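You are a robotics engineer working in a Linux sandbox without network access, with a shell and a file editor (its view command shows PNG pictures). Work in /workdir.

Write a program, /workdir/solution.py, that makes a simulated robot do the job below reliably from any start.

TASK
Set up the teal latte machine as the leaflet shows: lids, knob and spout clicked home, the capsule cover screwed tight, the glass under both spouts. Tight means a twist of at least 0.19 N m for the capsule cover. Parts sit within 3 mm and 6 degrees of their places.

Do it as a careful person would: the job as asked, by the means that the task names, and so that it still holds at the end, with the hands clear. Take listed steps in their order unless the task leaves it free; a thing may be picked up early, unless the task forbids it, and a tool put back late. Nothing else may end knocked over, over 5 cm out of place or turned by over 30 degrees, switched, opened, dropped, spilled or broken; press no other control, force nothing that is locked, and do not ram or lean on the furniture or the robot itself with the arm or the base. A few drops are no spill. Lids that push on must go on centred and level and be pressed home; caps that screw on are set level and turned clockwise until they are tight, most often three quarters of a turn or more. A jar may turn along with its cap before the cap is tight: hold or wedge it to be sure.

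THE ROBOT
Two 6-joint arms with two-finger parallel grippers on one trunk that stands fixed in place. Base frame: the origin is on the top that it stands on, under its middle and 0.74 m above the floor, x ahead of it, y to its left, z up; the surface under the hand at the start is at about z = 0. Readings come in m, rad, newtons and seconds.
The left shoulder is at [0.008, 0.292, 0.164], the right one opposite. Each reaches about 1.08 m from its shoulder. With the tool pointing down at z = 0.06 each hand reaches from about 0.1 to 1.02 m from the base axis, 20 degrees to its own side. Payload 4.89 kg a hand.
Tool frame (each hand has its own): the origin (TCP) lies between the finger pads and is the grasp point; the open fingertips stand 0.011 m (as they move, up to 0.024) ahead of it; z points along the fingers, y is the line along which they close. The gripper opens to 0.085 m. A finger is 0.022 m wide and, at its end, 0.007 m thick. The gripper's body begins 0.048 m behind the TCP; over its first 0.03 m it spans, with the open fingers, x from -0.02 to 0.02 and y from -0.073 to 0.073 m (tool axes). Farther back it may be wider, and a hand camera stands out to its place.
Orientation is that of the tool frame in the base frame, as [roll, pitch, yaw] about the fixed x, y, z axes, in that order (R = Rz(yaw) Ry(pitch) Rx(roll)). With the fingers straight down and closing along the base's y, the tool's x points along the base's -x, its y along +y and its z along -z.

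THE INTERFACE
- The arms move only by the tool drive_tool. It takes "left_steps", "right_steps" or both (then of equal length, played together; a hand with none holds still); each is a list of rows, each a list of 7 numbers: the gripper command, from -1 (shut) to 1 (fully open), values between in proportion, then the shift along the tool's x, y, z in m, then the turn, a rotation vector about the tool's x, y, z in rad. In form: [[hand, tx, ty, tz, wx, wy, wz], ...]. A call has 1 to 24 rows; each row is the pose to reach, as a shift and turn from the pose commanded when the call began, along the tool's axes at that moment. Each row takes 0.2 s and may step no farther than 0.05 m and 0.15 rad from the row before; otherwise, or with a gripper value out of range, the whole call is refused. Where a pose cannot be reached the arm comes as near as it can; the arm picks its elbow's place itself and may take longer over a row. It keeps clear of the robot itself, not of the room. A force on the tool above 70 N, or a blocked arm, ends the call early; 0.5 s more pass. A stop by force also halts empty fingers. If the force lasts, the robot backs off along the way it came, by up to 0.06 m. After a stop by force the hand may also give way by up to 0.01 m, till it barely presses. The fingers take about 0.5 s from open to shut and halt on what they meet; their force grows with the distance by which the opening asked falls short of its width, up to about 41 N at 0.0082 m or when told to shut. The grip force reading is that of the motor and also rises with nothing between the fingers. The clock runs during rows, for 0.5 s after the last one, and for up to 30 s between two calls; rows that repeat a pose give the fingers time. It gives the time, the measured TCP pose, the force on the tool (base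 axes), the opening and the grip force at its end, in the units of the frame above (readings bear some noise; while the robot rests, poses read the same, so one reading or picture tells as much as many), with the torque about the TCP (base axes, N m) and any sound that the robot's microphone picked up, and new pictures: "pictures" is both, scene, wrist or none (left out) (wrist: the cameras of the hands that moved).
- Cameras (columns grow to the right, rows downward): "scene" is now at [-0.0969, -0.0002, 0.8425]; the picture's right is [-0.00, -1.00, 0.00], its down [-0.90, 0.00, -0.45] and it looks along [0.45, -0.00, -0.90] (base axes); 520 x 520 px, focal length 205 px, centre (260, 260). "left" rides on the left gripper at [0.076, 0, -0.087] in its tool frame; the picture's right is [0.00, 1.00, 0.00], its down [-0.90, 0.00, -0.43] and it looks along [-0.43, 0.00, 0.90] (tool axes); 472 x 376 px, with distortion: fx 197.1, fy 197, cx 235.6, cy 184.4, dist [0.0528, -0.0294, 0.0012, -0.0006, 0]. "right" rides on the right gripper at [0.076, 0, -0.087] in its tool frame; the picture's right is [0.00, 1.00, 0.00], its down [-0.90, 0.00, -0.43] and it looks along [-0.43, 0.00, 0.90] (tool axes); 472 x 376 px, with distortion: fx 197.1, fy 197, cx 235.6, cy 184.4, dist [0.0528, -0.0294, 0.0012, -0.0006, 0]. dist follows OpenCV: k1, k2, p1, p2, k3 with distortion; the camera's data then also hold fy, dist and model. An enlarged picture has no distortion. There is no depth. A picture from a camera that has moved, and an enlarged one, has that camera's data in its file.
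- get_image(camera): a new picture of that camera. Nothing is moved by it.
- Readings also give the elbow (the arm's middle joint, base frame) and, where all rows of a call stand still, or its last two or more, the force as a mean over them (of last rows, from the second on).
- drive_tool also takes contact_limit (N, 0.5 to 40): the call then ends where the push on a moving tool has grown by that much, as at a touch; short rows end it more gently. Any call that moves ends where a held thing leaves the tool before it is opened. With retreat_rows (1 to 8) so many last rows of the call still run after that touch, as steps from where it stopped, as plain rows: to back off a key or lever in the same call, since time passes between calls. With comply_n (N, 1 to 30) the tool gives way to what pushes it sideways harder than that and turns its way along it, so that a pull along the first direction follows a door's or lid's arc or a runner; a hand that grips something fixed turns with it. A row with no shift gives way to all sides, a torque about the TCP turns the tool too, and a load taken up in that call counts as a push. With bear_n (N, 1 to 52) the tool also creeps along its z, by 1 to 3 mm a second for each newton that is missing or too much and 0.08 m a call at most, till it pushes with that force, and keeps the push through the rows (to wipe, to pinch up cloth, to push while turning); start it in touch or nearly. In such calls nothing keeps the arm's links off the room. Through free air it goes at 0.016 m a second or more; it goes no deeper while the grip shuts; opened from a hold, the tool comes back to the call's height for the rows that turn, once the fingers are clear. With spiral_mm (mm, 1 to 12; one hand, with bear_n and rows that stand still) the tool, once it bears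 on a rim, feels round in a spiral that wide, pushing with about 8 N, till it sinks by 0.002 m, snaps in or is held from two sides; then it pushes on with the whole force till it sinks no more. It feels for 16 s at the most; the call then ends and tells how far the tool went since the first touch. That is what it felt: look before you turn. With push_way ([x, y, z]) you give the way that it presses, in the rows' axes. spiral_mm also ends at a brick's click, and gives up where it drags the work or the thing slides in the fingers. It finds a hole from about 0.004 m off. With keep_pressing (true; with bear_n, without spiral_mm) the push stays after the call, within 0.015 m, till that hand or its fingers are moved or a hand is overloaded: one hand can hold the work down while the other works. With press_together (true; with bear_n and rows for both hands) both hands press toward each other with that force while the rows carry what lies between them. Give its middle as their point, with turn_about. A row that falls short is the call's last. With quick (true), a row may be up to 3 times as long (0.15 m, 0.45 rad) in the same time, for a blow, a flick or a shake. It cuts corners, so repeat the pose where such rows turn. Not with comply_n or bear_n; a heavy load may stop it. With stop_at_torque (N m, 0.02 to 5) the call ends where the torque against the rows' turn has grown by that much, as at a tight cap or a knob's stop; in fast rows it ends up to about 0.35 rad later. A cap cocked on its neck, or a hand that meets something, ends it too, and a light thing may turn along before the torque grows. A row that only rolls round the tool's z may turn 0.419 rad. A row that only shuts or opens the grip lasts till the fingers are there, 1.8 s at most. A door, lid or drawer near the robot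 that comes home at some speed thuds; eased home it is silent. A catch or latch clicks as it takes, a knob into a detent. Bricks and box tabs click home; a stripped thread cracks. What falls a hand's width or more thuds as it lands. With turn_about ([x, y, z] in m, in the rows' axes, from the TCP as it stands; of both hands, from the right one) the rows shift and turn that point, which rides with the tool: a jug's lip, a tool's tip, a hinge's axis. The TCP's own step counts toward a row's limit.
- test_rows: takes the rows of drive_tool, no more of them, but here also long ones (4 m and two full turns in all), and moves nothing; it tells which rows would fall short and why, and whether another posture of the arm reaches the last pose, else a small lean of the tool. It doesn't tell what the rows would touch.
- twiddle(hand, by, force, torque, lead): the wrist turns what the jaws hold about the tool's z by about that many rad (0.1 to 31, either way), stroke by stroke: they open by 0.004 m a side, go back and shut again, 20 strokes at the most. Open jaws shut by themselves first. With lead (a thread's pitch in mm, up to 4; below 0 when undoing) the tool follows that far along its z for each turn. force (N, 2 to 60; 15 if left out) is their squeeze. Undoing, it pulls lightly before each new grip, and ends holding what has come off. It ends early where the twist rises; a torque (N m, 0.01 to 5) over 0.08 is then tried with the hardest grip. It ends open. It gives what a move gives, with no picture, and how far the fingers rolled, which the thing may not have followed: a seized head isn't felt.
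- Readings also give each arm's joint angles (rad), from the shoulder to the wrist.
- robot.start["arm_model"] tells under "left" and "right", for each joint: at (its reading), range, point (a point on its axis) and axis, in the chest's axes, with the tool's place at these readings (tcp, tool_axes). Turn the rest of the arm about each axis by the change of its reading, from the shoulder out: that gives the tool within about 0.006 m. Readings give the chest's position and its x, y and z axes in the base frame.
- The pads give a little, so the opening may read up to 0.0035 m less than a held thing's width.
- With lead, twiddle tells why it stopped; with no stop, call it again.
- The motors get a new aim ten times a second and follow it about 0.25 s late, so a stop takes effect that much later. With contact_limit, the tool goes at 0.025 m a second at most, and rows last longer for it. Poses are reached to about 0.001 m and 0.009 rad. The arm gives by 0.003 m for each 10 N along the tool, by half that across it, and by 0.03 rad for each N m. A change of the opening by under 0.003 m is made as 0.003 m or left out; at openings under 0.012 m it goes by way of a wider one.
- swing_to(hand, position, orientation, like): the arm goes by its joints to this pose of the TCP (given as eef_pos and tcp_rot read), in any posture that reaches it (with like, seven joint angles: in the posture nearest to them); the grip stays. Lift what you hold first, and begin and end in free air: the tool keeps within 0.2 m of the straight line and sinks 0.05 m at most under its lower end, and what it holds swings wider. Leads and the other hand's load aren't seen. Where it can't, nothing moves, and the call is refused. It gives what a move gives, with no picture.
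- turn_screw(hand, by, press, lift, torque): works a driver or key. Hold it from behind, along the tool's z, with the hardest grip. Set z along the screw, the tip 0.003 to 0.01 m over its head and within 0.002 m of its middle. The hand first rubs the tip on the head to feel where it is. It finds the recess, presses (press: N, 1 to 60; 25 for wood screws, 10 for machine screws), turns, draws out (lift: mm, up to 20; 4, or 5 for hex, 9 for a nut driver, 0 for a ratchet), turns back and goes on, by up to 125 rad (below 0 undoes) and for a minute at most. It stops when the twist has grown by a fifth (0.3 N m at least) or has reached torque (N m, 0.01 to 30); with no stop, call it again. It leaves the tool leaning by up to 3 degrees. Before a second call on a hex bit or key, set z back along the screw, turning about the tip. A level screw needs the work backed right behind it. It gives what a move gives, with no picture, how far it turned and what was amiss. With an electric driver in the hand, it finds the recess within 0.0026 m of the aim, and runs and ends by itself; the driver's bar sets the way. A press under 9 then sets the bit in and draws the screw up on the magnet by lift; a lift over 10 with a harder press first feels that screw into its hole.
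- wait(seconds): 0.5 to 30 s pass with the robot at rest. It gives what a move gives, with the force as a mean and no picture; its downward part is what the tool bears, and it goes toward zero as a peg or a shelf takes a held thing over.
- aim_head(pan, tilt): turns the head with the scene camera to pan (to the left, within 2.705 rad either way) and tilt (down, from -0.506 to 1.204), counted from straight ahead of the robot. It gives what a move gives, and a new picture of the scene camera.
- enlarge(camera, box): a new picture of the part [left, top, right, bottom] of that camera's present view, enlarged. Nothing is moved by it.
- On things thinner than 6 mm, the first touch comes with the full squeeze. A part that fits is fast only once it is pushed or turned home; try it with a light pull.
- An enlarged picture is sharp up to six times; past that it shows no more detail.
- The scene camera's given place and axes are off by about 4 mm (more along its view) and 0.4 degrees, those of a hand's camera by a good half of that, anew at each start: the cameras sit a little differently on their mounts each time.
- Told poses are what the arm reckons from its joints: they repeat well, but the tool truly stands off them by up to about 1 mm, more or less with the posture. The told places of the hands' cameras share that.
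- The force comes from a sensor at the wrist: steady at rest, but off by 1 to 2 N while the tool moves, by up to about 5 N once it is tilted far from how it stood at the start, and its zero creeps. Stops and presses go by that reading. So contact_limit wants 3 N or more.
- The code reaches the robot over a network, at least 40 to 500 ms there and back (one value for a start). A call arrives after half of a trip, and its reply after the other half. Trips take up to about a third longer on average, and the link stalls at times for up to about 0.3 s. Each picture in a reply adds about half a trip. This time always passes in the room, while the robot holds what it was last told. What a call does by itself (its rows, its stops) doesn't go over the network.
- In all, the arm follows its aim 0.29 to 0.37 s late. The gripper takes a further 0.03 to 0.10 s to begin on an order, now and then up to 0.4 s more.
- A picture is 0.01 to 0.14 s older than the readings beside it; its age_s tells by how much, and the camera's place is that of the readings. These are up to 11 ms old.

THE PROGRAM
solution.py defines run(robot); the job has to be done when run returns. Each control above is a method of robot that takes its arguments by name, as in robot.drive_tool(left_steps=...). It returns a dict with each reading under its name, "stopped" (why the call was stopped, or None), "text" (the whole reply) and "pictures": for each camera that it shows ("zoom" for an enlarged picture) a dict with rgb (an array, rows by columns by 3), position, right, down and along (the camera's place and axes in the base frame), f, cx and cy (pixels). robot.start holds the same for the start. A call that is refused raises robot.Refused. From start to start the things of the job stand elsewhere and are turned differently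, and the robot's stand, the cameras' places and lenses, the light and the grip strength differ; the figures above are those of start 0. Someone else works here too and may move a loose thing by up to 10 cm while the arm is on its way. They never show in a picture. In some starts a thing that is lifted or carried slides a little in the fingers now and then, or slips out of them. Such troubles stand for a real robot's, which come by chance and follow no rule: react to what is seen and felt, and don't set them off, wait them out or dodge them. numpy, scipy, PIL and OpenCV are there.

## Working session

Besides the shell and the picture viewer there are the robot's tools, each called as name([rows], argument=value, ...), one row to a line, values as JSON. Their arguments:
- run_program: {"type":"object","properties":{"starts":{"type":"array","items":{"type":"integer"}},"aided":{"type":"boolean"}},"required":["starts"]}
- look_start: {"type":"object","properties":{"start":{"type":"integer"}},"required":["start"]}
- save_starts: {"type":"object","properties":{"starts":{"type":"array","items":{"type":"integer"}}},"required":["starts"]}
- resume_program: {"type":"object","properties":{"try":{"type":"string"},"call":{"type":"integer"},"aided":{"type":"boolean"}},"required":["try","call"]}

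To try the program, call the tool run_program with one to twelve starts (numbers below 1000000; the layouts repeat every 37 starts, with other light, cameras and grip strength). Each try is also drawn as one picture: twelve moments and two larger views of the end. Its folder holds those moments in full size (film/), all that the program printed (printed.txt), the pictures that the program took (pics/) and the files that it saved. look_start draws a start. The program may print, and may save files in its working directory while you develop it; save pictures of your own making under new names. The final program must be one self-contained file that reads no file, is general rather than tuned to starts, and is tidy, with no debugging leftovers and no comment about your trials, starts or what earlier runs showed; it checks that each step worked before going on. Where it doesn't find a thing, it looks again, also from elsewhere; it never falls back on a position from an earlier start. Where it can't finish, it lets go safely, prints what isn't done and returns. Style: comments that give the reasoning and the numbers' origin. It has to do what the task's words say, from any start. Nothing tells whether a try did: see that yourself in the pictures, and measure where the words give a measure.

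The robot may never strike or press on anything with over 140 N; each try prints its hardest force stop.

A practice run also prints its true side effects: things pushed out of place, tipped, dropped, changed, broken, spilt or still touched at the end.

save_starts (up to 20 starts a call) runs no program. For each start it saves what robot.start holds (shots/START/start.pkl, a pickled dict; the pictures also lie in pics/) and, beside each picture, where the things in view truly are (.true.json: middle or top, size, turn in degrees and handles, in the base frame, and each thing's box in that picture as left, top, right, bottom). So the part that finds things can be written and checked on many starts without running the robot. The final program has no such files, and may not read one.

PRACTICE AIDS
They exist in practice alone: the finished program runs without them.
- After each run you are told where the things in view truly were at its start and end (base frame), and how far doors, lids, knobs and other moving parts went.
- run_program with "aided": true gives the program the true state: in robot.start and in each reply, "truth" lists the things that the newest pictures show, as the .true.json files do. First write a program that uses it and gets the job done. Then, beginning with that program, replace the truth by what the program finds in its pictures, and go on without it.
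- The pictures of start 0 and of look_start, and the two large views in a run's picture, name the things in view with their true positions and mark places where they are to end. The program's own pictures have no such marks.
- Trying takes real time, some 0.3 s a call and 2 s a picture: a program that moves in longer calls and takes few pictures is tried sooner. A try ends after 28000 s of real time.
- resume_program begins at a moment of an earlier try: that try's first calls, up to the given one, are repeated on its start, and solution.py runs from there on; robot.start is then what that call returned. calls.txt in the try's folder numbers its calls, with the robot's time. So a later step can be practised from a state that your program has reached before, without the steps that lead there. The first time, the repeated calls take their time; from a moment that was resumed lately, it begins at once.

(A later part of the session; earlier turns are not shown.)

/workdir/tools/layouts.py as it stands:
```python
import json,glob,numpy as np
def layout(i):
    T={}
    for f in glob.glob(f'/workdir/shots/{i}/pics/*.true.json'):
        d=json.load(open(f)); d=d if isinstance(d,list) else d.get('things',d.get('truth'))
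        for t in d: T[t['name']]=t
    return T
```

```bash
cd /workdir && for f in names cases t30 t32 t33 t34 t35 t36 t11; do echo "--- $f"; cat dev/$f.py; done; ls runs | tail -30; ls data; cat shots/0/pics/*scene*.true.json | head -80 | tr -d ' \n' | cut -c1-1500
```

```text
--- names
TRUE_NAMES={'teal latte machine':MACHINE,'small drip tray':TRAY,'drip grid':GRID,'tall water tank':TANK,'water tank lid':TANK_LID,'purple coffee capsule':CAPSULE,'capsule cover':COVER,'short milk container':CONTAINER,'frothing lid':FROTHING_LID,'suction tube':TUBE,'froth knob':KNOB,'milk spout':SPOUT,'latte glass':GLASS,'drying block':BLOCK,'leaflet':LEAFLET}
def true_places(truth):
    out={}
    for t in truth:
        th=TRUE_NAMES.get(t['name'])
        if th is None: continue
        z=0 if th in (LEAFLET,MACHINE,BLOCK) else t['foot_top_z'][0]
        P=standing(*t['centre'][:2],t['yaw']*DEG,z)
        if th is SPOUT: P=standing(*t['centre'][:2],t['yaw']*DEG,t['centre'][2])@turn(y=-t['tilt']*DEG)@shift(.024,0,-.015)
        out[th]=P
    if BLOCK not in out and TUBE in out:
        out[BLOCK]=out[TUBE]@inv(IN_BLOCK[TUBE]); out[BLOCK][2,3]=0
    if LEAFLET in out: out[ROOM]=out[LEAFLET]
    return out
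--- cases
# collect fit cases (picture + state + stage + thing) from logs
import re,pickle,glob,sys
out=[]
for d in sorted(glob.glob('/workdir/runs/%s*'%sys.argv[1])):
    L={p['n']:p for p in pickle.load(open(d+'/log.pkl','rb'))}
    seen={}
    for l in open(d+'/trace.txt'):
        m=re.match(r'\s+#(\d+) (measure|measure_load|measure_seat|check) (.*) met ([\d.]+)',l)
        if not m or m[3].endswith('socket') or int(m[1]) not in L: continue
        k=(m[2],m[3]); seen[k]=seen.get(k,0)+1
        if seen[k]>(7 if m[3]=='drip grid' else 4): continue
        out.append(dict(L[int(m[1])],run=d[-11:],what=m[2],name=m[3],met=float(m[4])))
pickle.dump(out,open('/workdir/data/cases%s.pkl'%sys.argv[1],'wb')); print(len(out))
--- t30
exec(open('/workdir/tools/dv.py').read())
import time
def cases(which=('014',)):
    for w in which:
        for p in pickle.load(open(f'/workdir/data/cases{w}.pkl','rb')): yield p
def decode(p): return dict(p,rgb=cv2.imdecode(p['rgb'],cv2.IMREAD_UNCHANGED))
NAME={v.name:k for k,v in TRUE_NAMES.items()}
def err(p,thing,T):
    t=p['truth'][NAME[thing.name]]
    c=(-.024,0,.015) if thing is SPOUT else (0,0,t['size'][2]/2 if thing is not MACHINE else .092)
    return np.r_[(apply(T,c)-t['centre'])*1e3, wrap(yaw_of(T)-t['yaw']*DEG,math.pi if thing.period else 1e-9)/DEG, lean_of(T)/DEG-t['tilt']]
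def pads_of(h):
    pads=h.pose@shift(z=fingertip(h.width)-7*MM); pads[:3,:3]=turn(z=math.atan2(-pads[0,1],pads[1,1]))[:3,:3]; return pads
--- t32
exec(open('/workdir/dev/t30.py').read())
from collections import defaultdict
only=sys.argv[1:] 
R=defaultdict(list); rng=np.random.default_rng(1); ims=[]
FAR=lambda part: np.array([4*MM,.6*MM,5*MM,(2 if part in IN_BLOCK else .6)*DEG,(2.5 if part is TUBE else 5)*DEG,(4 if part is SPOUT else .6)*DEG])
for p in cases():
    if p['what']!='measure_load' or only and not any(o in p['name'] for o in only): continue
    p=decode(p); j,h,v=view_of(p); part=h.load[0]; pads=pads_of(h)
    if p['truth'][NAME[part.name]]['tilt']>60: continue
    for k in range(2):
        d=rng.uniform(-1,1,6)*np.array([5*MM,0,4*MM,0,(3 if part is TUBE else 7)*DEG,5*DEG*(part is SPOUT)])+[0,0,3*MM,0,0,0] if k else np.zeros(6)
        T,met=seek(v,part.shape,pads@nudge(d)@inv(pads)@h.load_pose,IN_HAND,FAR(part),pads)
        e=err(p,part,T); R[part.name,k].append([norm(e[:2]),abs(e[2]),abs(e[3]),abs(e[4]),met])
        if norm(e[:3])>3.2 or abs(e[4])>3.5 or met<.5:
            print(p['run'],p['n'],part.name,k,'%.2f'%met,e); ims.append(draw(v,[(part.shape,inv(v.pose)@T)],1,f"{p['run']} {p['n']} {k} {met:.2f}"))
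for k,r in sorted(R.items()):
    r=np.array(r); print(k,len(r),'median',np.median(r,0),'90%',np.percentile(r[:,:4],90,axis=0),'min met %.2f'%r[:,4].min())
for f in glob.glob('/tmp/i??.png'): os.remove(f)
for i,im in enumerate(ims[:16]): im.save(f'/tmp/i{i:02d}.png')
--- t33
exec(open('/workdir/dev/t30.py').read())
from collections import defaultdict
what=sys.argv[1]; only=sys.argv[2:] 
R=defaultdict(list); rng=np.random.default_rng(1); ims=[]
for p in cases():
    if p['what']!=what or only and not any(o in p['name'] for o in only): continue
    p=decode(p); j,h,v=view_of(p); part=BY_NAME[p['name']]; pose=j.places[part]
    if p['truth'][NAME[part.name]]['tilt']>60: continue
    for k in range(2):
        about=shift(*pose[:3,3])
        if what=='measure':
            stuck=part in IN_BLOCK
            near=STUCK if stuck else ON_BENCH; far=np.array([3*MM,3*MM,.7*MM,2.5*DEG,2.5*DEG,5*DEG]) if stuck else np.array([6*MM,6*MM,.3*MM,0,0,5*DEG])
            d=rng.uniform(-1,1,6)*far*1.6*k
            if not stuck: pose=raised(pose,-part.shape.heights(pose)[0])
        elif what=='measure_seat':
            near=IN_SEAT; far=np.array([2.5*MM,2.5*MM,.7*MM,0,0,1*DEG]); d=rng.uniform(-1,1,6)*far*1.5*k
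        else:
            near=LET_GO; far=np.array([4*MM,4*MM,3*MM,4*DEG,4*DEG,4*DEG]); d=rng.uniform(-1,1,6)*far*1.3*k
            if part is COVER: pose=pose@turn(z=p['truth'][NAME[part.name]]['yaw']*DEG-yaw_of(pose))
        T,met=seek(v,part.shape,about@nudge(d)@inv(about)@pose,near,far,about)
        e=err(p,part,T); R[part.name,k].append([norm(e[:2]),abs(e[2]),abs(e[3]),abs(e[4]),met])
        if norm(e[:3])>3 or abs(e[4])>3 or met<.5:
            print(p['run'],p['n'],part.name,k,'old %.2f new %.2f'%(p['met'],met),e); ims.append(draw(v,[(part.shape,inv(v.pose)@T)],1,f"{p['run']} {p['n']} {k} {met:.2f}"))
for k,r in sorted(R.items()):
    r=np.array(r); print(k,len(r),'median',np.median(r,0),'90%',np.percentile(r[:,:4],90,axis=0),'min met %.2f'%r[:,4].min())
for f in glob.glob(f'/tmp/{what}??.png'): os.remove(f)
for i,im in enumerate(ims[:16]): im.save(f'/tmp/{what}{i:02d}.png')
--- t34
exec(open('/workdir/dev/t30.py').read())
def collect(part):
    V=[]
    for p in cases():
        if p['name']==part.name and p['what'] in('measure','measure_load','check') and p['run'][-2:]!='81' and p['met']>.68:
            p=decode(p); j,h,v=view_of(p); t=p['truth'][NAME[part.name]]
            if t['tilt']>(3 if part is SPOUT else 1): continue
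            T=h.load_pose if h.load else j.places[part]
            T=shift(0,0,-err(p,part,T)[2]*MM+.4*MM)@T
            v.places=without(v.places,part); v.screens=[s for s in v.screens if s[0] is not part.shape]
            V.append((v,T))
    return V[::max(1,len(V)//24)]
def scan(part,mk,**ranges):
    V=collect(part)
    def score(**k):
        s=mk(**k); return float(np.mean([refit([v],s,T,np.r_[2*MM,2*MM,.05*MM,.1*DEG,.1*DEG,.1*DEG],(2.5,1,.7,.7))[1] for v,T in V]))
    print(part.name,len(V),'base %.3f'%score())
    for k,vals in ranges.items(): print('  ',k,[(x,round(score(**{k:x}),3)) for x in vals])
def tube(r=4,R=8,z0=111,hole=2,ch=0,top=125):
    s=Shape().drum(r,[(0,0),(z0,0)],edges='outline')
    s=s.drum(R,[(z0,0),(top,0)]) if not ch else s.drum(R,[(z0,0),(top-ch,0),(top,ch)],edges='outline').ring(R-ch,top)
    return s.ring(hole,top,tone=-1)
def capsule(F=18.5,f=1,r0=14.7,d1=2.7,z1=23.5,d2=4.4,ring=10.3):
    return Shape().drum(F,[(0,0),(f,0)],edges='outline').drum(r0,[(f,0),(z1,d1),(26,d2)],edges='outline').ring(ring,26)
if __name__=='__main__':
    scan(TUBE,tube,r=(3.7,4.2,4.4,4.6),R=(7.8,8.15,8.3),z0=(109,110,112,113),hole=(1.7,2.3,2.6),ch=(.5,1),top=(124,126))
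    scan(CAPSULE,capsule,F=(18.2,18.8),r0=(14.4,15,15.3),d1=(2.1,2.4,3),z1=(22.5,24.5),ring=(9.8,10.6,10.9,11.3))
--- t35
__name__='x'
exec(open('/workdir/dev/t34.py').read())
def glass(R=27.5,d=5.2,H=76,ri=24.4,rb=19.8,zb=6.5,z0=0):
    return Shape(clear=True).drum(R,[(z0,d),(H,0)],edges='outline').ring(R,H,tone=1).ring(ri,H,tone=-1).ring(rb,zb,tone=1)
scan(GLASS,glass,R=(27.2,27.8,28.1),d=(4.4,4.8,5.6),H=(75,77,78),ri=(24,24.8,25.2),rb=(19.4,20.2,20.6),zb=(5.5,7.5,8.5),z0=(1,2))
--- t36
__name__='x'
exec(open('/workdir/dev/t34.py').read())
def tray(a=28,b=37,r=4,ch=1,wall=2.7,foot=2,H=24,floor=None,fw=3):
    s=Shape().body(a,b,r,[(0,foot),(foot,0),(H-ch,0),(H,ch)],edges='outline').mark(a-wall,b-wall-.2,2,H)
    return s
scan(TRAY,tray,a=(27.7,28.3),b=(36.7,37.3),r=(3,5),ch=(.5,1.5,2),wall=(2.2,3.1,3.5),foot=(1,3),H=(23,25))
def spout(R=8,ch=1.5,z0=12,za=20.5,zb=17,xb=45,xe=52.5,ze=4,r=4):
    return (Shape().drum(4.3, [(0, 0), (12, 0)], edges='outline').drum(R, [(z0, 0), (30-ch, 0), (30, ch)], edges='outline').ring(R-ch, 30)
             .rod(r, (0, 0, za), (-xb, 0, zb), edges='outline').rod(r, (-xb, 0, zb), (-xe, 0, ze), edges='outline'))
scan(SPOUT,spout,R=(7.8,8.2),ch=(1.2,1.8),za=(19.5,21.5),zb=(16,18),xb=(44,46),xe=(51.5,53.5),ze=(3,5),r=(3.8,4.2))
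--- t11
__name__='x'
exec(open('/workdir/dev/t2.py').read())
H=Job(Fake(0)).hands
def rand_layout(seed):
    r=np.random.default_rng(seed)
    M=standing(r.uniform(.295,.43),r.uniform(-.08,.11),(-90+r.uniform(-5,5))*DEG)
    L=standing(min(.624,M[0,3]+r.uniform(.21,.25)),np.clip(M[1,3]-r.uniform(0,.04),-.07,.08),-90*DEG)
    P={BENCH:np.eye(4),MAST:np.eye(4),MACHINE:M,LEAFLET:L,ROOM:L}
    for th in [BLOCK,TANK,CONTAINER,TANK_LID,FROTHING_LID,TRAY,GRID,GLASS,COVER,CAPSULE,KNOB]:
        while True:
            T=standing(r.uniform(.05,.55),r.uniform(-.43,.52),r.uniform(0,6.28))
            if norm(T[:2,3]-M[:2,3])>.43: continue
            pts=apply(T,th.shape.hull)
            if clearance(pts,without(P,BENCH)).min()<.024: continue
            lim=.2 if th in (BLOCK,TANK,CONTAINER) else .125
            if min(norm(T[:2,3]-(.06,s*.42)) for s in (1,-1))<lim: continue
            if min(np.linalg.norm(pts[:,None]-h.links(h.joints)[1][0,3:6],axis=2).min() for h in H)<.085: continue
            if th is BLOCK and T[1,3]>-.1: continue
            P[th]=T; break
    for p,o in IN_BLOCK.items(): P[p]=P[BLOCK]@o
    return P
for seed in range(int(sys.argv[1]),int(sys.argv[2])):
    j=Job(Fake(0)); j.places=rand_layout(seed); t0=time.time()
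    print('seed',seed,(j.places[MACHINE][:2,3]*1e3).round(),play(j,True),f'{time.time()-t0:.0f} s',flush=True)
010_start42
010_start45
011_start42
012_start37
012_start41
012_start45
013_start74
013_start75
013_start76
013_start77
013_start78
013_start79
013_start80
013_start81
013_start82
013_start83
013_start84
013_start85
014_start74
014_start75
014_start76
014_start77
014_start78
014_start79
014_start80
014_start81
014_start82
014_start83
014_start84
014_start85
cases013.pkl
cases014.pkl
{"time_s":0.0,"things":[{"name":"teallattemachine","centre":[0.373,-0.061,0.092],"size":[0.286,0.17,0.183],"yaw":-94.0,"tilt":0,"foot_top_z":[0.0,0.183],"box":[240,213,305,269]},{"name":"smalldriptray","centre":[0.122,-0.079,0.012],"size":[0.056,0.074,0.024],"yaw":-168.0,"tilt":0,"foot_top_z":[0.0,0.024],"box":[269,294,290,312]},{"name":"dripgrid","centre":[0.526,0.214,0.007],"size":[0.056,0.074,0.014],"yaw":114.0,"tilt":0,"foot_top_z":[0.0,0.014],"box":[209,216,225,232]},{"name":"tallwatertank","centre":[0.259,0.342,0.07],"size":[0.085,0.054,0.14],"yaw":-142.0,"tilt":0,"foot_top_z":[0.0,0.14],"box":[161,249,193,284]},{"name":"shortmilkcontainer","centre":[0.468,-0.384,0.048],"size":[0.075,0.054,0.095],"yaw":72.0,"tilt":0,"foot_top_z":[0.0,0.095],"box":[329,217,354,239]},{"name":"suctiontube","centre":[0.273,-0.353,0.069],"size":[0.016,0.016,0.125],"yaw":-79.0,"tilt":0,"foot_top_z":[0.006,0.131],"box":[340,255,352,268]},{"name":"latteglass","centre":[0.171,0.129,0.038],"size":[0.055,0.055,0.076],"yaw":-28.0,"tilt":0,"foot_top_z":[0.0,0.076],"box":[220,281,235,298]},{"name":"watertanklid","centre":[0.461,0.332,0.013],"size":[0.086,0.055,0.026],"yaw":-142.0,"tilt":0,"foot_top_z":[0.0,0.026],"box":[182,226,201,244]},{"name":"capsulecover","centre":[0.222,0.027,0.023],"size":[0.055,0.055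,0.046],"yaw":-92.0,"tilt":0,"foot_top_z":[0.0,0.046],"box":[247,273,260,287]},{"name":"frothinglid","centre":[0.366,-0.378,0.015],"size":[0.076,0.055,0.03],"yaw":92.0,"tilt":0,"foot_top_z":[0.0,0
```

```bash
cd /workdir && for d in runs/01[234]_*; do grep -H -B4 "slipped out" $d/trace.txt 2>/dev/null | cut -c1-260 | sed 's#runs/##; s#/trace.txt##'; done | head -80
```

```text
013_start74-    #171 measure_load tank lid met 0.75 moved [-0.34  0.51 -0.07] [ 0.08 -0.01 -0.4 ] vs truth [-1.43  0.87  1.1 ] -0.4
013_start74-#171 t=332 == put tank lid [left cost 1.7 tilt 0 w 12]
013_start74-#172 t=332 == lose tank lid 
013_start74-    #172 t=336 drive_tool left p=[464.3 208.5 185.1] F=[-0.6  0.3 -0.2] M=[-0.04 -0.05  0.04] w=1.1 ff=0.1 heard: thud | stopped in row 13 (left hand): the held thing left the tool; the commanded pose is now the measured one
013_start74:>>> Trouble: the tank lid has slipped out of the fingers.
--
013_start74-    #293 identify machine -> 0.57 machine [373.33 -60.91  -0.23] lean 0 vs truth [ 0.33  0.09 -0.23] -0.2
013_start74-#293 t=543 == set_down right 
013_start74-#294 t=543 == lose tank lid 
013_start74-    #294 t=569 drive_tool right p=[337.1 142.5 224. ] F=[ 0.6  0.4 -0.2] M=[-0.05  0.09  0.  ] w=1.7 ff=0.0 heard: thud, thud | stopped in row 19 (right hand): the held thing left the tool; the commanded pose is now the measured one
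013_start74:>>> Trouble: the tank lid has slipped out of the fingers.
013_start84-    #154 measure_load tank lid met 0.78 moved [-0.59  0.2  -0.05] [0.04 0.79 0.2 ] vs truth [ 0.06 -0.06  1.33] -0.9
013_start84-#154 t=282 == put tank lid [left cost 1.3 tilt 0 w 12]
013_start84-#155 t=282 == lose tank lid 
013_start84-    #155 t=285 drive_tool left p=[506.3 302.6 272.5] F=[-0.4 -0.5  0. ] M=[ 0.06 -0.06 -0.02] w=2.3 ff=0.1 heard: thud | stopped in row 11 (left hand): the held thing left the tool; the commanded pose is now the measured one
013_start84:>>> Trouble: the tank lid has slipped out of the fingers.
014_start74-    #449 measure_seat machine met 0.68 moved [0.74 0.63 0.27] [ 0.11  0.15 -0.14] vs truth [0.87 0.83 0.04] -0.1
014_start74-    #449 measure_seat machine socket met 0.00 moved [0. 0. 0.] [ 0. -0.  0.] vs truth [0.87 0.83 0.04] -0.1
014_start74-#453 t=773 == lose capsule 
014_start74-    #453 t=774 drive_tool right p=[409.8 -60.8 220.4] F=[ 0.1  0.4 -0.2] M=[-0.07  0.02  0.03] w=22.4 ff=0.1 stopped in row 1 (right hand): the held thing left the tool; the commanded pose is now the measured one
014_start74:>>> Trouble: the capsule has slipped out of the fingers.
014_start80-    #187 measure_load tank lid met 0.94 moved [-0.88 -0.72  0.81] [-0.04 -0.47  0.05] vs truth [-1.25 -0.03  1.15] 0.3
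014_start80-#187 t=368 == put tank lid [left cost 1.1 tilt 0 w 12]
014_start80-#188 t=368 == lose tank lid 
014_start80-    #188 t=370 drive_tool left p=[477.  435.9 187. ] F=[-0.3  0.3  0.6] M=[-0.05 -0.04  0.  ] w=2.9 ff=0.2 stopped in row 6 (left hand): the held thing left the tool; the commanded pose is now the measured one
014_start80:>>> Trouble: the tank lid has slipped out of the fingers.
014_start81-    #379 measure_load frothing lid met 0.92 moved [0.04 0.   0.07] [ 0.06  0.17 -0.1 ] vs truth [0.31 0.58 0.86] -0.8
014_start81-#379 t=807 == put frothing lid [right cost 2.3 tilt 0 w 55]
014_start81-#380 t=807 == lose frothing lid 
014_start81-    #380 t=810 drive_tool right p=[ 459.4 -288.2  122.5] F=[ 0.4  0.1 -0.4] M=[-0.04  0.07  0.02] w=45.3 ff=0.0 stopped in row 5 (right hand): the held thing left the tool; the commanded pose is now the measured one
014_start81:>>> Trouble: the frothing lid has slipped out of the fingers.
014_start82-    #403 measure_load froth knob met 0.87 moved [0.59 0.33 0.24] [ 0.04 -0.01 -0.01] vs truth [-0.08 -1.45  0.48] 0.0
014_start82-#403 t=764 == put froth knob [right cost 4.1 tilt 15 w 28]
014_start82-#404 t=764 == lose froth knob 
014_start82-    #404 t=767 drive_tool right p=[ 395.1 -243.6  168.7] F=[ 0.3 -1.2 -0.8] M=[0.19 0.09 0.07] w=18.3 ff=0.0 heard: thud | stopped in row 10 (right hand): the held thing left the tool; the commanded pose is now the measured one
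014_start82:>>> Trouble: the froth knob has slipped out of the fingers.
```

```bash
cd /workdir && sed -n 1,140p runs/014_start75/trace.txt | cut -c1-220
```

```text
#0 t=0 == get_bearings
    #1 search 2 things, 1 views, 6.4 s
        0.70 leaflet [644.89 -19.36   0.  ] lean 0 vs truth [20.89  0.64  0.  ] 1.2
        0.68 machine [401.89 -21.85   0.  ] lean 0 vs truth [ 4.89 -6.85  0.  ] 0.1
        0.52 leaflet [642.52 143.14   0.  ] lean 0 vs truth [ 18.52 163.14   0.  ] 0.2
        0.30 machine [377.48 -21.34   0.  ] lean 0 vs truth [-19.52  -6.34   0.  ] -180.0
#1 t=0 == tiles
    #7 search 13 things, 6 views, 10.5 s
        0.81 glass [229.41 133.35   0.  ] lean 0 vs truth [ 6.41 -4.65  0.  ] -0.0
        0.77 milk container [ 248.44 -343.54    0.  ] lean 0 vs truth [ 6.44 -9.54  0.  ] -0.4
        0.77 frothing lid [226.71 -84.8    0.  ] lean 0 vs truth [ 5.71 -6.8   0.  ] -0.4
        0.74 tank lid [518.81 298.68   0.  ] lean 0 vs truth [ 9.81 -4.32  0.  ] 0.5
        0.73 drip grid [143.04 117.84   0.  ] lean 0 vs truth [ 5.04 -5.16  0.  ] 0.3
        0.71 water tank [344.44 417.53   0.  ] lean 0 vs truth [ 7.44 -3.47  0.  ] -0.3
        0.71 water tank [344.56 417.66   0.  ] lean 0 vs truth [ 7.56 -3.34  0.  ] -0.3
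        0.69 capsule cover [272.85 234.6    0.  ] lean 0 vs truth [ 7.85 -4.4   0.  ] -0.0
        0.67 capsule cover [272.81 234.55   0.  ] lean 0 vs truth [ 7.81 -4.45  0.  ] 7.6
        0.66 froth knob [ 352.79 -428.16    0.  ] lean 0 vs truth [  8.79 -11.16   0.  ] 0.0
        0.65 capsule cover [272.84 234.58   0.  ] lean 0 vs truth [ 7.84 -4.42  0.  ] -8.6
        0.64 drip tray [407.81 205.47   0.  ] lean 0 vs truth [ 7.81 -4.53  0.  ] 0.6
        0.64 drying block [ 346.71 -261.76    0.  ] lean 0 vs truth [ 7.71 -9.76  0.  ] -0.0
        0.56 tank lid [515.94 294.43   0.  ] lean 0 vs truth [ 6.94 -8.57  0.  ] 0.3
        0.54 capsule [ 457.26 -229.6     0.  ] lean 0 vs truth [ 8.26 -8.6   0.  ] -0.0
        0.54 frothing lid [226.75 -84.81   0.  ] lean 0 vs truth [ 5.75 -6.81  0.  ] 179.6
#7 t=0 == calibrate left
#7 t=0 == go_and_see left machine    
#10 t=24 == go_and_see left machine    
#12 t=27 == go_and_see left machine    
    mount [0.59 0.99 0.85] [ 0.13 -0.23  0.19] machine vs truth [-0.24 -0.17 -0.05] -0.2 leaflet vs truth [20.89  0.64  0.  ] 1.2
#14 t=33 == calibrate right
#14 t=33 == go_and_see right machine    
#17 t=40 == go_and_see right machine    
#19 t=44 == go_and_see right machine    
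    mount [3.15 1.04 0.39] [-0.1   0.01  0.02] machine vs truth [-0.19 -0.03 -0.05] -0.0 leaflet vs truth [20.89  0.64  0.  ] 1.2
    mount [-4.95  5.02  3.2 ] [-0.07 -0.14  0.22] machine vs truth [-0.19 -0.03 -0.05] -0.0 leaflet vs truth [10.85  2.8  -1.67] -0.2
#24 t=55 == go_and_see left glass  
    #27 identify glass -> 0.60 glass [222.63 138.21   0.85] lean 0 vs truth [-0.37  0.21  0.85] -0.0
#27 t=63 == go_and_see right milk container  
    #31 identify milk container -> 0.70 milk container [ 241.51 -334.91   -2.64] lean 0 vs truth [-0.49 -0.91 -2.64] -0.6
#31 t=77 == go_and_see right frothing lid  
    #33 identify frothing lid -> 0.78 frothing lid [220.5  -77.93  -0.93] lean 0 vs truth [-0.5   0.07 -0.93] -0.6
    #34 identify tank lid -> 0.68 tank lid [511.26 302.7   -0.13] lean 0 vs truth [ 2.26 -0.3  -0.13] -0.0
#34 t=81 == go_and_see left drip grid  
    #38 identify drip grid -> 0.83 drip grid [137.19 123.28  -1.08] lean 0 vs truth [-0.81  0.28 -1.08] -0.1
#38 t=95 == go_and_see left water tank  
    #41 identify water tank -> 0.78 water tank [336.74 422.4   -1.72] lean 0 vs truth [-0.26  1.4  -1.72] -0.7
#41 t=106 == go_and_see left capsule cover  
    #43 identify capsule cover -> 0.57 capsule cover [265.26 239.16  -0.24] lean 0 vs truth [ 0.26  0.16 -0.24] -0.3
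    #44 identify froth knob -> 0.80 froth knob [ 343.58 -416.08   -0.03] lean 0 vs truth [-0.42  0.92 -0.03] 0.0
    #45 identify drip tray -> 0.65 drip tray [399.74 209.45   0.19] lean 0 vs truth [-0.26 -0.55  0.19] -0.1
    #46 identify drying block -> 0.76 drying block [ 339.05 -251.89    0.08] lean 0 vs truth [0.05 0.11 0.08] -0.4
#46 t=110 == go_and_see right suction tube  
    #49 identify suction tube -> 0.76 suction tube [ 342.08 -298.88    6.15] lean 0 vs truth [0.08 0.12 0.15] 0.0
#49 t=119 == go_and_see right milk spout  
    #51 identify milk spout -> 0.69 milk spout [ 339.4  -251.18   24.07] lean 3 vs truth [ 0.68  0.51 -0.2 ] -0.8
    #52 identify capsule -> 0.63 capsule [ 449.62 -221.17    0.05] lean 0 vs truth [ 0.62 -0.17  0.05] -0.0
#52 t=122 == take drip tray [left cost 4.5 tilt 12 w 56]
    #56 measure drip tray met 0.76 moved [ 0.2  -0.31  0.15] [ 0.13  0.01 -0.01] vs truth [-0.06 -0.86  0.34] -0.1
    #59 measure drip tray met 0.74 moved [ 0.07 -0.21  0.35] [ 0.11 -0.    0.29] vs truth [ 0.01 -1.07  0.69] 0.2
    #62 measure_load drip tray met 0.63 moved [0.04 0.08 0.19] [ 0.16  0.01 -0.18] vs truth [ 0.71 -1.36  0.64] -0.5
#62 t=140 == put drip tray [left cost 4.5 tilt 12 w 56]
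    #65 measure_load drip tray met 0.66 moved [-0.29 -0.3  -0.22] [ 0.03 -0.02 -0.22] vs truth [-1.36  0.08  0.62] 0.0
    #66 measure_seat machine met 0.50 moved [ 0.02 -0.89 -0.02] [ 0.    0.02 -0.3 ] vs truth [-0.17 -0.92 -0.08] -0.3
    #66 measure_seat machine socket met 0.74 moved [ 0.   -0.03 -0.  ] [ 0.  0. -0.] vs truth [-0.17 -0.95 -0.08] -0.3
    #72 t=162 drive_tool left p=[292.2 -15.9  36.3] F=[-0.3 -0.5  1.5] M=[ 0.06 -0.08  0.  ] w=55.9 ff=36.9 stopped in row 19 (left hand): TOUCH
    drip tray: load - goal [0.3  0.39 0.62] F=[-0.3 -0.5  1.5]
#74 t=165 == finish left drip tray 
#74 t=165 == slide_tray left
    #78 t=178 drive_tool left p=[298.3 -16.1  39.8] F=[-0.8 -0.5  1.4] M=[0.06 0.03 0.04] w=0.0 ff=30.8 stopped in row 18 (left hand): TOUCH
    #82 check drip tray met 0.67 moved [-0.17  1.16  1.08] [0.05 0.   0.11] vs truth [-0.39  0.4   1.03] -0.2
    #83 review scene milk container met 0.86 moved 0.7 
    #84 review scene frothing lid met 0.91 moved 0.8 
    #85 review scene drip grid met 0.75 moved 1.8 
    #86 review scene capsule cover met 0.68 moved 2.2 
    #87 review right froth knob met 0.91 moved 0.9 
    #88 review right drying block met 0.92 moved 1.1 
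    #89 review right capsule met 0.83 moved 0.5 
#89 t=183 == take drip grid [right cost 8.9 tilt 26 w 56]
    #93 measure drip grid met 0.84 moved [0.2  0.42 0.7 ] [-0.1  -0.03  0.21] vs truth [-0.62  0.69 -0.38] 0.1
    #96 measure drip grid met 0.89 moved [ 0.28  0.64 -0.03] [ 0.01  0.01 -0.12] vs truth [-0.34  1.33 -0.41] -0.0
    #103 measure_load drip grid met 0.83 moved [-0.22  0.19  0.4 ] [-0.03 -0.1  -0.22] vs truth [0.01 1.48 0.84] 0.2
#103 t=209 == put drip grid [right cost 8.9 tilt 26 w 56]
    #105 measure_load drip grid met 0.84 moved [0.   0.01 0.02] [ 0.05  0.03 -0.1 ] vs truth [ 0.22  0.42 -0.28] 0.1
    #106 measure_seat drip tray met 0.61 moved [-0.14  0.86  0.18] [-0.   -0.   -0.02] vs truth [-0.37  0.65  0.16] -0.1
    #106 measure_seat drip tray socket met 0.59 moved [-0.37  0.04  0.  ] [ 0. -0.  0.] vs truth [-0.74  0.69  0.16] -0.1
    #112 t=227 drive_tool right p=[328.6 -16.3  54.5] F=[-0.5  0.7 -0.5] M=[-0.16 -0.23 -0.04] w=55.9 ff=39.8 stopped in row 10 (right hand): TOUCH
    drip grid: load - goal [ 0.34 -0.17 -0.67] F=[-0.5  0.7 -0.5]
#114 t=230 == finish right drip grid 
    #115 check drip grid met 0.90 moved [-0.25  0.01 -0.56] [-0.23 -0.11 -0.08] vs truth [ 0.02  0.71 -0.4 ] -0.1
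    #116 review scene glass met 0.86 moved 1.7 
    #117 review scene milk container met 0.81 moved 0.7 
    #118 review left tank lid met 0.82 moved 0.3 
    #119 review left water tank met 0.89 moved 1.8 
    #120 review left capsule cover met 0.89 moved 0.7 
#120 t=230 == take water tank [left cost 1.9 tilt 0 w 54]
    #124 measure water tank met 0.87 moved [ 0.25 -1.    1.58] [ 0.02 -0.02  0.11] vs truth [-0.01  0.39 -0.14] -0.6
    #127 measure water tank met 0.77 moved [-0.23 -0.41  0.35] [ 0.01 -0.02 -0.  ] vs truth [-0.24 -0.01  0.21] -0.6
    #134 measure_load water tank met 0.70 moved [-0.23 -0.5   0.02] [-0.09 -0.01 -0.16] vs truth [-0.89 -1.05  0.53] -0.3
#134 t=256 == put water tank [left cost 1.9 tilt 0 w 54]
    #137 measure_load water tank met 0.76 moved [0.05 0.41 0.35] [ 0.08  0.09 -0.08] vs truth [-0.19  1.21  0.38] -0.3
    #138 measure_seat machine met 0.55 moved [-0.49 -0.28 -0.03] [ 0.    0.01 -0.11] vs truth [-0.68 -0.31 -0.08] -0.1
    #138 measure_seat machine socket met 0.36 moved [-0.18  0.03  0.  ] [0.   0.   0.02] vs truth [-0.86 -0.28 -0.08] -0.1
    #144 t=278 drive_tool left p=[418.4  75.5 140.5] F=[-0.4 -0.1 -0.2] M=[ 0.01 -0.05  0.  ] w=54.0 ff=38.1 stopped in row 16 (left hand): TOUCH
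    water tank: load - goal [ 0.65  0.03 -0.53] F=[-0.4 -0.1 -0.2]
#146 t=281 == finish left water tank 
    #147 check water tank met 0.82 moved [-0.34 -0.77 -0.91] [-0.13 -0.27 -0.21] vs truth [-0.2 -0.5  0. ] -0.4
    #148 review right machine met 0.64 moved 1.4 
    #149 review scene glass met 0.87 moved 1.7 
    #150 review scene milk container met 0.86 moved 0.8 
    #151 review scene frothing lid met 0.91 moved 0.8 
    #152 review scene tank lid met 0.81 moved 1.3 
    #153 review scene capsule cover met 0.74 moved 2.4 
    #154 review right froth knob met 0.92 moved 0.1 
    #155 review right drying block met 0.95 moved 0.0 
    #156 review right capsule met 0.83 moved 0.7 
#156 t=281 == take tank lid [left cost 1.2 tilt 0 w 12]
    #160 measure tank lid met 0.85 moved [-2.23 -0.13  0.65] [ 0.02  0.02 -0.  ] vs truth [ 0.03 -0.43  0.52] -0.0
    #163 measure tank lid met 0.82 moved [0.11 0.3  0.22] [ 0.01 -0.   -0.09] vs truth [ 0.15 -0.13  0.74] -0.1
    #169 measure_load tank lid met 0.83 moved [-0.42 -0.04  0.26] [ 0.07 -0.85 -0.23] vs truth [-0.27  0.32  0.9 ] -0.3
#169 t=304 == put tank lid [left cost 1.2 tilt 0 w 12]
    #172 measure_load tank lid met 0.82 moved [ 0.13 -0.01  0.1 ] [ 0.03 -0.06  0.06] vs truth [0.1  0.2  1.71] -0.3
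    #173 measure_seat water tank met 0.86 moved [-0.08 -0.28 -0.15] [-0.   -0.07 -0.26] vs truth [0.39 0.32 0.78] -0.3
    #173 measure_seat water tank socket met 0.83 moved [ 0.    0.02 -0.  ] [ 0.   -0.   -0.01] vs truth [0.39 0.34 0.78] -0.3
    #176 t=319 drive_tool left p=[418.4  74.4 186.5] F=[ 0.5 -0.2  0.6] M=[0.03 0.11 0.01] w=11.8 ff=36.3 stopped in row 9 (left hand): TOUCH
    tank lid: load - goal [ 0.34 -0.34  2.03] F=[ 0.5 -0.2  0.6]
    #177 t=321 drive_tool left p=[418.6  74.5 186. ] F=[-0.8  0.3  6.9] M=[-0.04  0.11  0.01] w=11.8 ff=36.6 
    #178 t=322 drive_tool left p=[418.6  74.4 185.7] F=[-0.4  0.8 12. ] M=[0.   0.05 0.02] w=11.8 ff=36.3 
    #179 t=324 drive_tool left p=[419.   74.5 184.7] F=[-3.1  2.1 17.1] M=[-0.07  0.23  0.02] w=11.8 ff=36.8 heard: snap
    #180 t=326 drive_tool left p=[417.8  74.6 185.1] F=[ 0.4 -0.2  0.3] M=[-0.11 -0.09  0.04] w=11.8 ff=35.8 
#182 t=329 == finish left tank lid 
    #183 check tank lid met 0.88 moved [-0.13 -0.43  0.96] [-0.14  0.19  0.03] vs truth [0.37 0.07 1.74] -0.3
    #184 review right machine met 0.65 moved 1.9 
    #185 review left glass met 0.88 moved 1.3 
    #186 review scene milk container met 0.85 moved 0.7 
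    #187 review left frothing lid met 0.92 moved 1.6 
    #188 review scene capsule cover met 0.74 moved 2.4 
    #189 review right froth knob met 0.92 moved 0.2 
    #190 review right drying block met 0.95 moved 0.3 
    #191 review right capsule met 0.84 moved 0.6 
#191 t=329 == take capsule [right cost 1.2 tilt 0 w 26]
```

```bash
cd /workdir && for d in runs/014_*; do echo "$d: $(awk '/== put/{if(n>1)printf "%s×%d ", name, n; name=$5 $6; n=0; on=1} /== finish|== take/{on=0} /TOUCH/{if(on)n++} END{if(n>1)printf "%s×%d", name, n}' $d/trace.txt)"; grep '>>>' $d/trace.txt | cut -c1-150 | sort | uniq -c | sort -rn | head -8; done; sed -n 1,40p dev/t2.py
```

```text
runs/014_start74: driptray×32 suctiontube×2 frothknob×3 milkspout×6 glass[right×2
      3 >>> Trouble: the milk spout does not sit in the fingers as it was taken.
      1 >>> Trouble: the suction tube does not show where it was.
      1 >>> Trouble: the right hand was stopped in row 6 (right hand): the force on the tool changed by as much as was asked.
      1 >>> Trouble: the left hand was stopped in row 9 (left hand): the force on the tool changed by as much as was asked.
      1 >>> Trouble: the left hand was stopped in row 19 (left hand): the force on the tool passed its limit at 73 N (the readings are from after the stop) (h
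      1 >>> Trouble: the drip tray does not go into its seat.
      1 >>> Trouble: the capsule has slipped out of the fingers.
      1 >>> The latte machine is set up.
runs/014_start75: glass[left×6
      1 >>> The latte machine is set up.
runs/014_start76: 
      1 >>> The latte machine is set up.
runs/014_start77: 
      1 >>> Trouble: the left hand was stopped in row 7 (left hand): the force on the tool changed by as much as was asked.
      1 >>> The latte machine is set up.
runs/014_start78: 
      1 >>> The latte machine is set up.
runs/014_start79: 
      1 >>> The latte machine is set up.
runs/014_start80: 
      1 >>> Trouble: the tank lid has slipped out of the fingers.
      1 >>> The latte machine is set up.
runs/014_start81: dripgrid×5 
     14 >>> Trouble: the suction tube does not sit in the fingers as it was taken.
      1 >>> Trouble: the machine does not show where it was.
      1 >>> Trouble: the frothing lid has slipped out of the fingers.
      1 >>> Trouble: no room to push the drip tray in.
      1 >>> TRUTH MOVED teal latte machine [0.385, 0.027, 0.092] -> [0.338, 0.016, 0.092] tilt 0
      1 >>> TRUTH MOVED teal latte machine [0.338, 0.016, 0.092] -> [0.337, 0.008, 0.092] tilt 0
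      1 >>> TRUTH MOVED teal latte machine [0.337, 0.008, 0.092] -> [0.358, -0.015, 0.092] tilt 0
      1 >>> TRUTH MOVED suction tube [0.38, -0.241, 0.063] -> [0.445, -0.258, 0.006] tilt 88
runs/014_start82: dripgrid×2 frothknob×32 frothknob×33 frothknob×32 frothknob×33 frothknob×32 frothknob×33 frothknob×33
      7 >>> Trouble: the froth knob does not go into its seat.
      2 >>> Trouble: the suction tube does not show where it was.
      1 >>> Trouble: the froth knob has slipped out of the fingers.
      1 >>> Not fitted: froth knob, milk spout, glass.
      1 >>> Giving up: the froth knob could not be fitted.
runs/014_start83: dripgrid×3 suctiontube×6 milkspout×6 
      1 >>> The latte machine is set up.
runs/014_start84: glass[left×14
      1 >>> The latte machine is set up.
runs/014_start85: dripgrid×2 glass[left×3
      1 >>> The latte machine is set up.
exec(open('/workdir/tools/dv.py').read())
from layouts import layout
import time
def goal_of(j,p): return (j.seat_of(p.part) if p.spot is None else p.spot)@p.spin
def show(j,part,p,t,tag=''):
    G=goal_of(j,p); T=G@p.tool; m=inv(j.places[MACHINE])@T
    print(f'  {tag}{part.name:15s} cost {p.cost:5.1f} {p.hand.side:5s} rest {p.rest[0]/DEG:4.0f},{p.rest[1]:.1f} tilt {math.asin(T[2,0])/-DEG:4.0f} w {part.grips[p.grip].width*1e3:.0f} cam dir {yaw_of(m)/DEG:5.0f} goal {G[:2,3]*1e3} t {time.time()-t:.1f}')
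def play(j,quiet=False):
    notes=[]
    for h in j.hands: h.joints=j.rests(h)[0]
    for part in PARTS:
        for _ in range(6):
            if part not in j.places: break
            t=time.time(); p=j.plan(part) or j.detour(part)
            if not p: notes.append('NONE '+part.name); break
            moved=p.part; G=goal_of(j,p)
            if not quiet or p.cost>9: show(j,moved,p,t,'* ' if p.spot is not None else '')
            j.other(p.hand).joints=p.rest; p.hand.joints=p.hand.solve(raised(backed(G@p.tool),0))[0]
            j.places[moved]=G
            if p.spot is None: break
            notes.append(f'{moved.name} for {part.name}')
        else: notes.append('LOOP '+part.name)
        j.places[part]=j.places[part.host]@part.seat; j.seated.append(part)
    return notes
if __name__=='__main__':
  for i in map(int,sys.argv[2:]):
    j=Job(Fake(i)); j.places.update(true_places(layout(i).values()))
    print('layout',i,[len(j.rests(h)) for h in j.hands], 'start gaps',[j.space(h).gaps(h.joints,.085)*1e3 for h in j.hands])
    t0=time.time(); print(play(j,sys.argv[1]=='q'),f'{time.time()-t0:.0f} s',flush=True)
```

```bash
cd /workdir && grep -n -B14 -A3 "TRUTH MOVED suction" runs/014_start81/trace.txt | cut -c1-230; grep -n -B8 -A8 ">>> Trouble" runs/014_start77/trace.txt | cut -c1-230;  grep -n -A12 "== put glass" runs/014_start84/trace.txt | cut -c1-200 | head -24
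```

```text
50-    #39 identify suction tube -> 0.72 suction tube [ 271.74 -245.33    4.4 ] lean 1 vs truth [ 0.74  0.67 -1.6 ] -0.0
51-#39 t=100 == go_and_see right milk spout  
52-    #41 identify milk spout -> 0.65 milk spout [ 270.62 -198.92   22.16] lean 3 vs truth [ 0.18 -1.17 -2.12] -0.7
53-#41 t=104 == go_and_see left drip tray  
54-    #44 identify drip tray -> 0.71 drip tray [170.9  298.38   0.76] lean 0 vs truth [-0.1   0.38  0.76] 0.4
55-    #45 identify milk container -> 0.67 milk container [ 307.7  -349.43   -0.47] lean 0 vs truth [ 0.7   0.57 -0.47] 0.1
56-#45 t=116 == take drip tray [right cost 4.7 tilt 12 w 56]
57->>> TRUTH MOVED teal latte machine [0.385, 0.027, 0.092] -> [0.338, 0.016, 0.092] tilt 0
58-    #50 measure drip tray met 0.77 moved [ 0.88  0.21 -0.04] [-0.01 -0.   -0.59] vs truth [0.78 0.59 0.71] -0.2
59-    #53 measure drip tray met 0.79 moved [ 0.05 -0.06  0.02] [-0.04 -0.   -0.03] vs truth [0.83 0.53 0.73] -0.2
60-    #57 measure_load drip tray met 0.73 moved [ 0.15 -0.01 -0.2 ] [-0.05 -0.03  0.04] vs truth [0.31 0.61 0.97] -0.7
61-#57 t=147 == put drip tray [right cost 4.7 tilt 12 w 56]
62->>> TRUTH MOVED teal latte machine [0.338, 0.016, 0.092] -> [0.337, 0.008, 0.092] tilt 0
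63->>> TRUTH MOVED teal latte machine [0.337, 0.008, 0.092] -> [0.358, -0.015, 0.092] tilt 0
64:>>> TRUTH MOVED suction tube [0.271, -0.247, 0.069] -> [0.278, -0.288, 0.069] tilt 4
65->>> TRUTH MOVED drying block [0.271, -0.2, 0.018] -> [0.28, -0.238, 0.018] tilt 0
66-    #60 measure_load drip tray met 0.73 moved [0.41 0.42 0.4 ] [1.06 0.01 0.37] vs truth [-0.13 -0.17  0.8 ] -0.6
67-#61 t=157 == lose machine 
--
397-    #487 measure_load suction tube met 0.44 moved [-0.37  0.53  0.17] [-0.   0.1  0. ] vs truth [ 1.57 -0.05  0.11] -0.0
398->>> Trouble: the suction tube does not sit in the fingers as it was taken.
399-#487 t=921 == back_off
400-    #488 review right froth knob met 0.91 moved 1.5 
401-    #489 review left glass met 0.95 moved 0.6 
402-    #490 review right drying block met 0.91 moved 2.3 
403-#490 t=921 == put suction tube [right cost 1.4 tilt 0 w 16]
404-    #491 measure_load suction tube met 0.44 moved [-0.4   0.53  0.17] [-0.01  0.11  0.  ] vs truth [ 1.55 -0.05  0.1 ] 0.0
405->>> Trouble: the suction tube does not sit in the fingers as it was taken.
406->>> Giving up: the suction tube could not be fitted.
407-#491 t=921 == wind_up
408-#491 t=921 == back_off
409-#491 t=921 == set_down right 
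410-    #493 t=966 drive_tool right p=[ 380.  -239.3  137.4] F=[0.7 0.1 1. ] M=[-0.01  0.06  0.05] w=15.5 ff=31.2 stopped in row 17 (right hand): TOUCH
411:>>> TRUTH MOVED suction tube [0.38, -0.241, 0.063] -> [0.445, -0.258, 0.006] tilt 88
412-    #495 t=971 drive_tool right p=[ 379.8 -239.3  187.8] F=[ 0.8 -0.1 -0.5] M=[-0.01  0.13  0.04] w=28.5 ff=0.1 heard: thud
413-#496 t=974 == back_off
414->>> Not fitted: suction tube, froth knob, milk spout, glass.
264-    #391 measure glass met 0.97 moved [-0.29 -0.22 -0.22] [ 0.04 -0.   -1.37] vs truth [ 0.41 -0.17  0.86] 0.0
265-    #396 measure_load glass met 0.95 moved [ 0.11 -0.34  0.19] [-0.03  0.    0.01] vs truth [-0.56 -0.65  1.23] 0.0
266-#396 t=798 == put glass [left cost 4.8 tilt -45 w 52]
267-    #399 measure_load glass met 0.87 moved [-0.04 -0.04  0.01] [ 0.03 -0.03 -0.01] vs truth [0.21 0.17 1.79] -0.0
268-    #400 measure_seat drip grid met 0.94 moved [ 0.82  1.11 -0.33] [-0.02 -0.01  0.09] vs truth [ 0.36  0.18 -0.35] 0.1
269-    #400 measure_seat drip grid socket met 0.94 moved [ 0.  0. -0.] [-0. -0.  0.] vs truth [ 0.36  0.18 -0.35] 0.1
270-    #401 t=814 drive_tool left p=[258.2  91.1 105.5] F=[ 0.7  0.5 -0.6] M=[-0.07  0.01 -0.02] w=52.8 ff=38.5 stopped in row 7 (left hand): TOUCH
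271-    glass: load - goal [-55.77   2.91   1.86] F=[ 0.7  0.5 -0.6]
272:>>> Trouble: the left hand was stopped in row 7 (left hand): the force on the tool changed by as much as was asked.
273-#401 t=814 == back_off
274-    #403 review right drying block met 0.85 moved 0.6 
275-#403 t=818 == put glass [left cost 4.8 tilt -45 w 52]
276-    #405 measure_load glass met 0.84 moved [-0.26  0.02 -0.02] [-0.   -0.21 -0.  ] vs truth [-0.18  0.71  1.85] -0.0
277-    #406 measure_seat drip grid met 0.94 moved [ 1.12  1.31 -0.43] [-0.02  0.   -0.04] vs truth [ 0.65  0.38 -0.45] -0.1
278-    #406 measure_seat drip grid socket met 0.94 moved [ 0.01  0.   -0.  ] [-0.  0. -0.] vs truth [ 0.66  0.39 -0.45] -0.1
279-    #410 t=832 drive_tool left p=[314.3  88.1 105.3] F=[0.6 0.4 0.4] M=[-0.17 -0.04 -0.03] w=52.8 ff=38.1 stopped in row 5 (left hand): TOUCH
280-    glass: load - goal [ 0.34 -0.35  1.86] F=[0.6 0.4 0.4]
267:#393 t=709 == put glass [left cost 3.8 tilt -60 w 52]
268-    #397 measure_load glass met 0.69 moved [-0.04  0.09  0.06] [ 0.   -0.07  0.02] vs truth [-0.76  0.36  2.27] 0.0
269-    #398 measure_seat drip grid met 0.80 moved [-1.72 -0.49 -0.01] [ 0.01  0.   -0.35] vs truth [ 0.27 -0.23 -0.21] -0.1
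270-    #398 measure_seat drip grid socket met 0.79 moved [-0.03 -0.07  0.  ] [ 0.    0.   -0.06] vs truth [ 0.24 -0.3  -0.21] -0.2
271-    #404 t=735 drive_tool left p=[288.   -4.2 103.5] F=[-1.9  0.4 -0.7] M=[-0.15 -0.31  0.08] w=53.3 ff=43.9 stopped in row 5 (left hand): TOUCH
272-    #405 measure_load glass met 0.64 moved [ 0.13 -0.01  0.06] [-0.08  0.04 -0.01] vs truth [-0.56 -0.02  2.16] 0.0
273-    #410 t=743 drive_tool left p=[287.8  -3.6 103.5] F=[-0.7 -0.1 -1.1] M=[-0.08 -0.28  0.09] w=53.3 ff=43.8 stopped in row 4 (left hand): TOUCH
274-    #411 measure_load glass met 0.64 moved [ 0.09 -0.1  -0.02] [-0.04  0.07 -0.02] vs truth [-0.67 -0.06  2.06] 0.0
275-    #418 t=753 drive_tool left p=[289.5  -4.1 103.3] F=[-1.8  0.6 -1.4] M=[-0.15 -0.27  0.04] w=53.3 ff=43.9 stopped in row 5 (left hand): TOUCH
276-    #419 measure_load glass met 0.66 moved [-0.08  0.01 -0.03] [ 0.04 -0.   -0.01] vs truth [-0.95  0.6   1.83] -0.0
277-    #422 t=758 drive_tool left p=[288.4  -3.2 103.6] F=[-0.9 -0.3 -0.6] M=[-0.13 -0.35  0.11] w=53.3 ff=43.8 stopped in row 5 (left hand): TOUCH
278-    #423 measure_load glass met 0.65 moved [ 0.12 -0.06  0.02] [-0.06  0.05 -0.01] vs truth [-0.22  0.21  2.11] 0.0
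279-    #426 t=764 drive_tool left p=[287.6  -2.8 104. ] F=[-1.   0.9 -0.5] M=[-0.19 -0.29 -0.05] w=53.3 ff=44.1 stopped in row 4 (left hand): TOUCH
```

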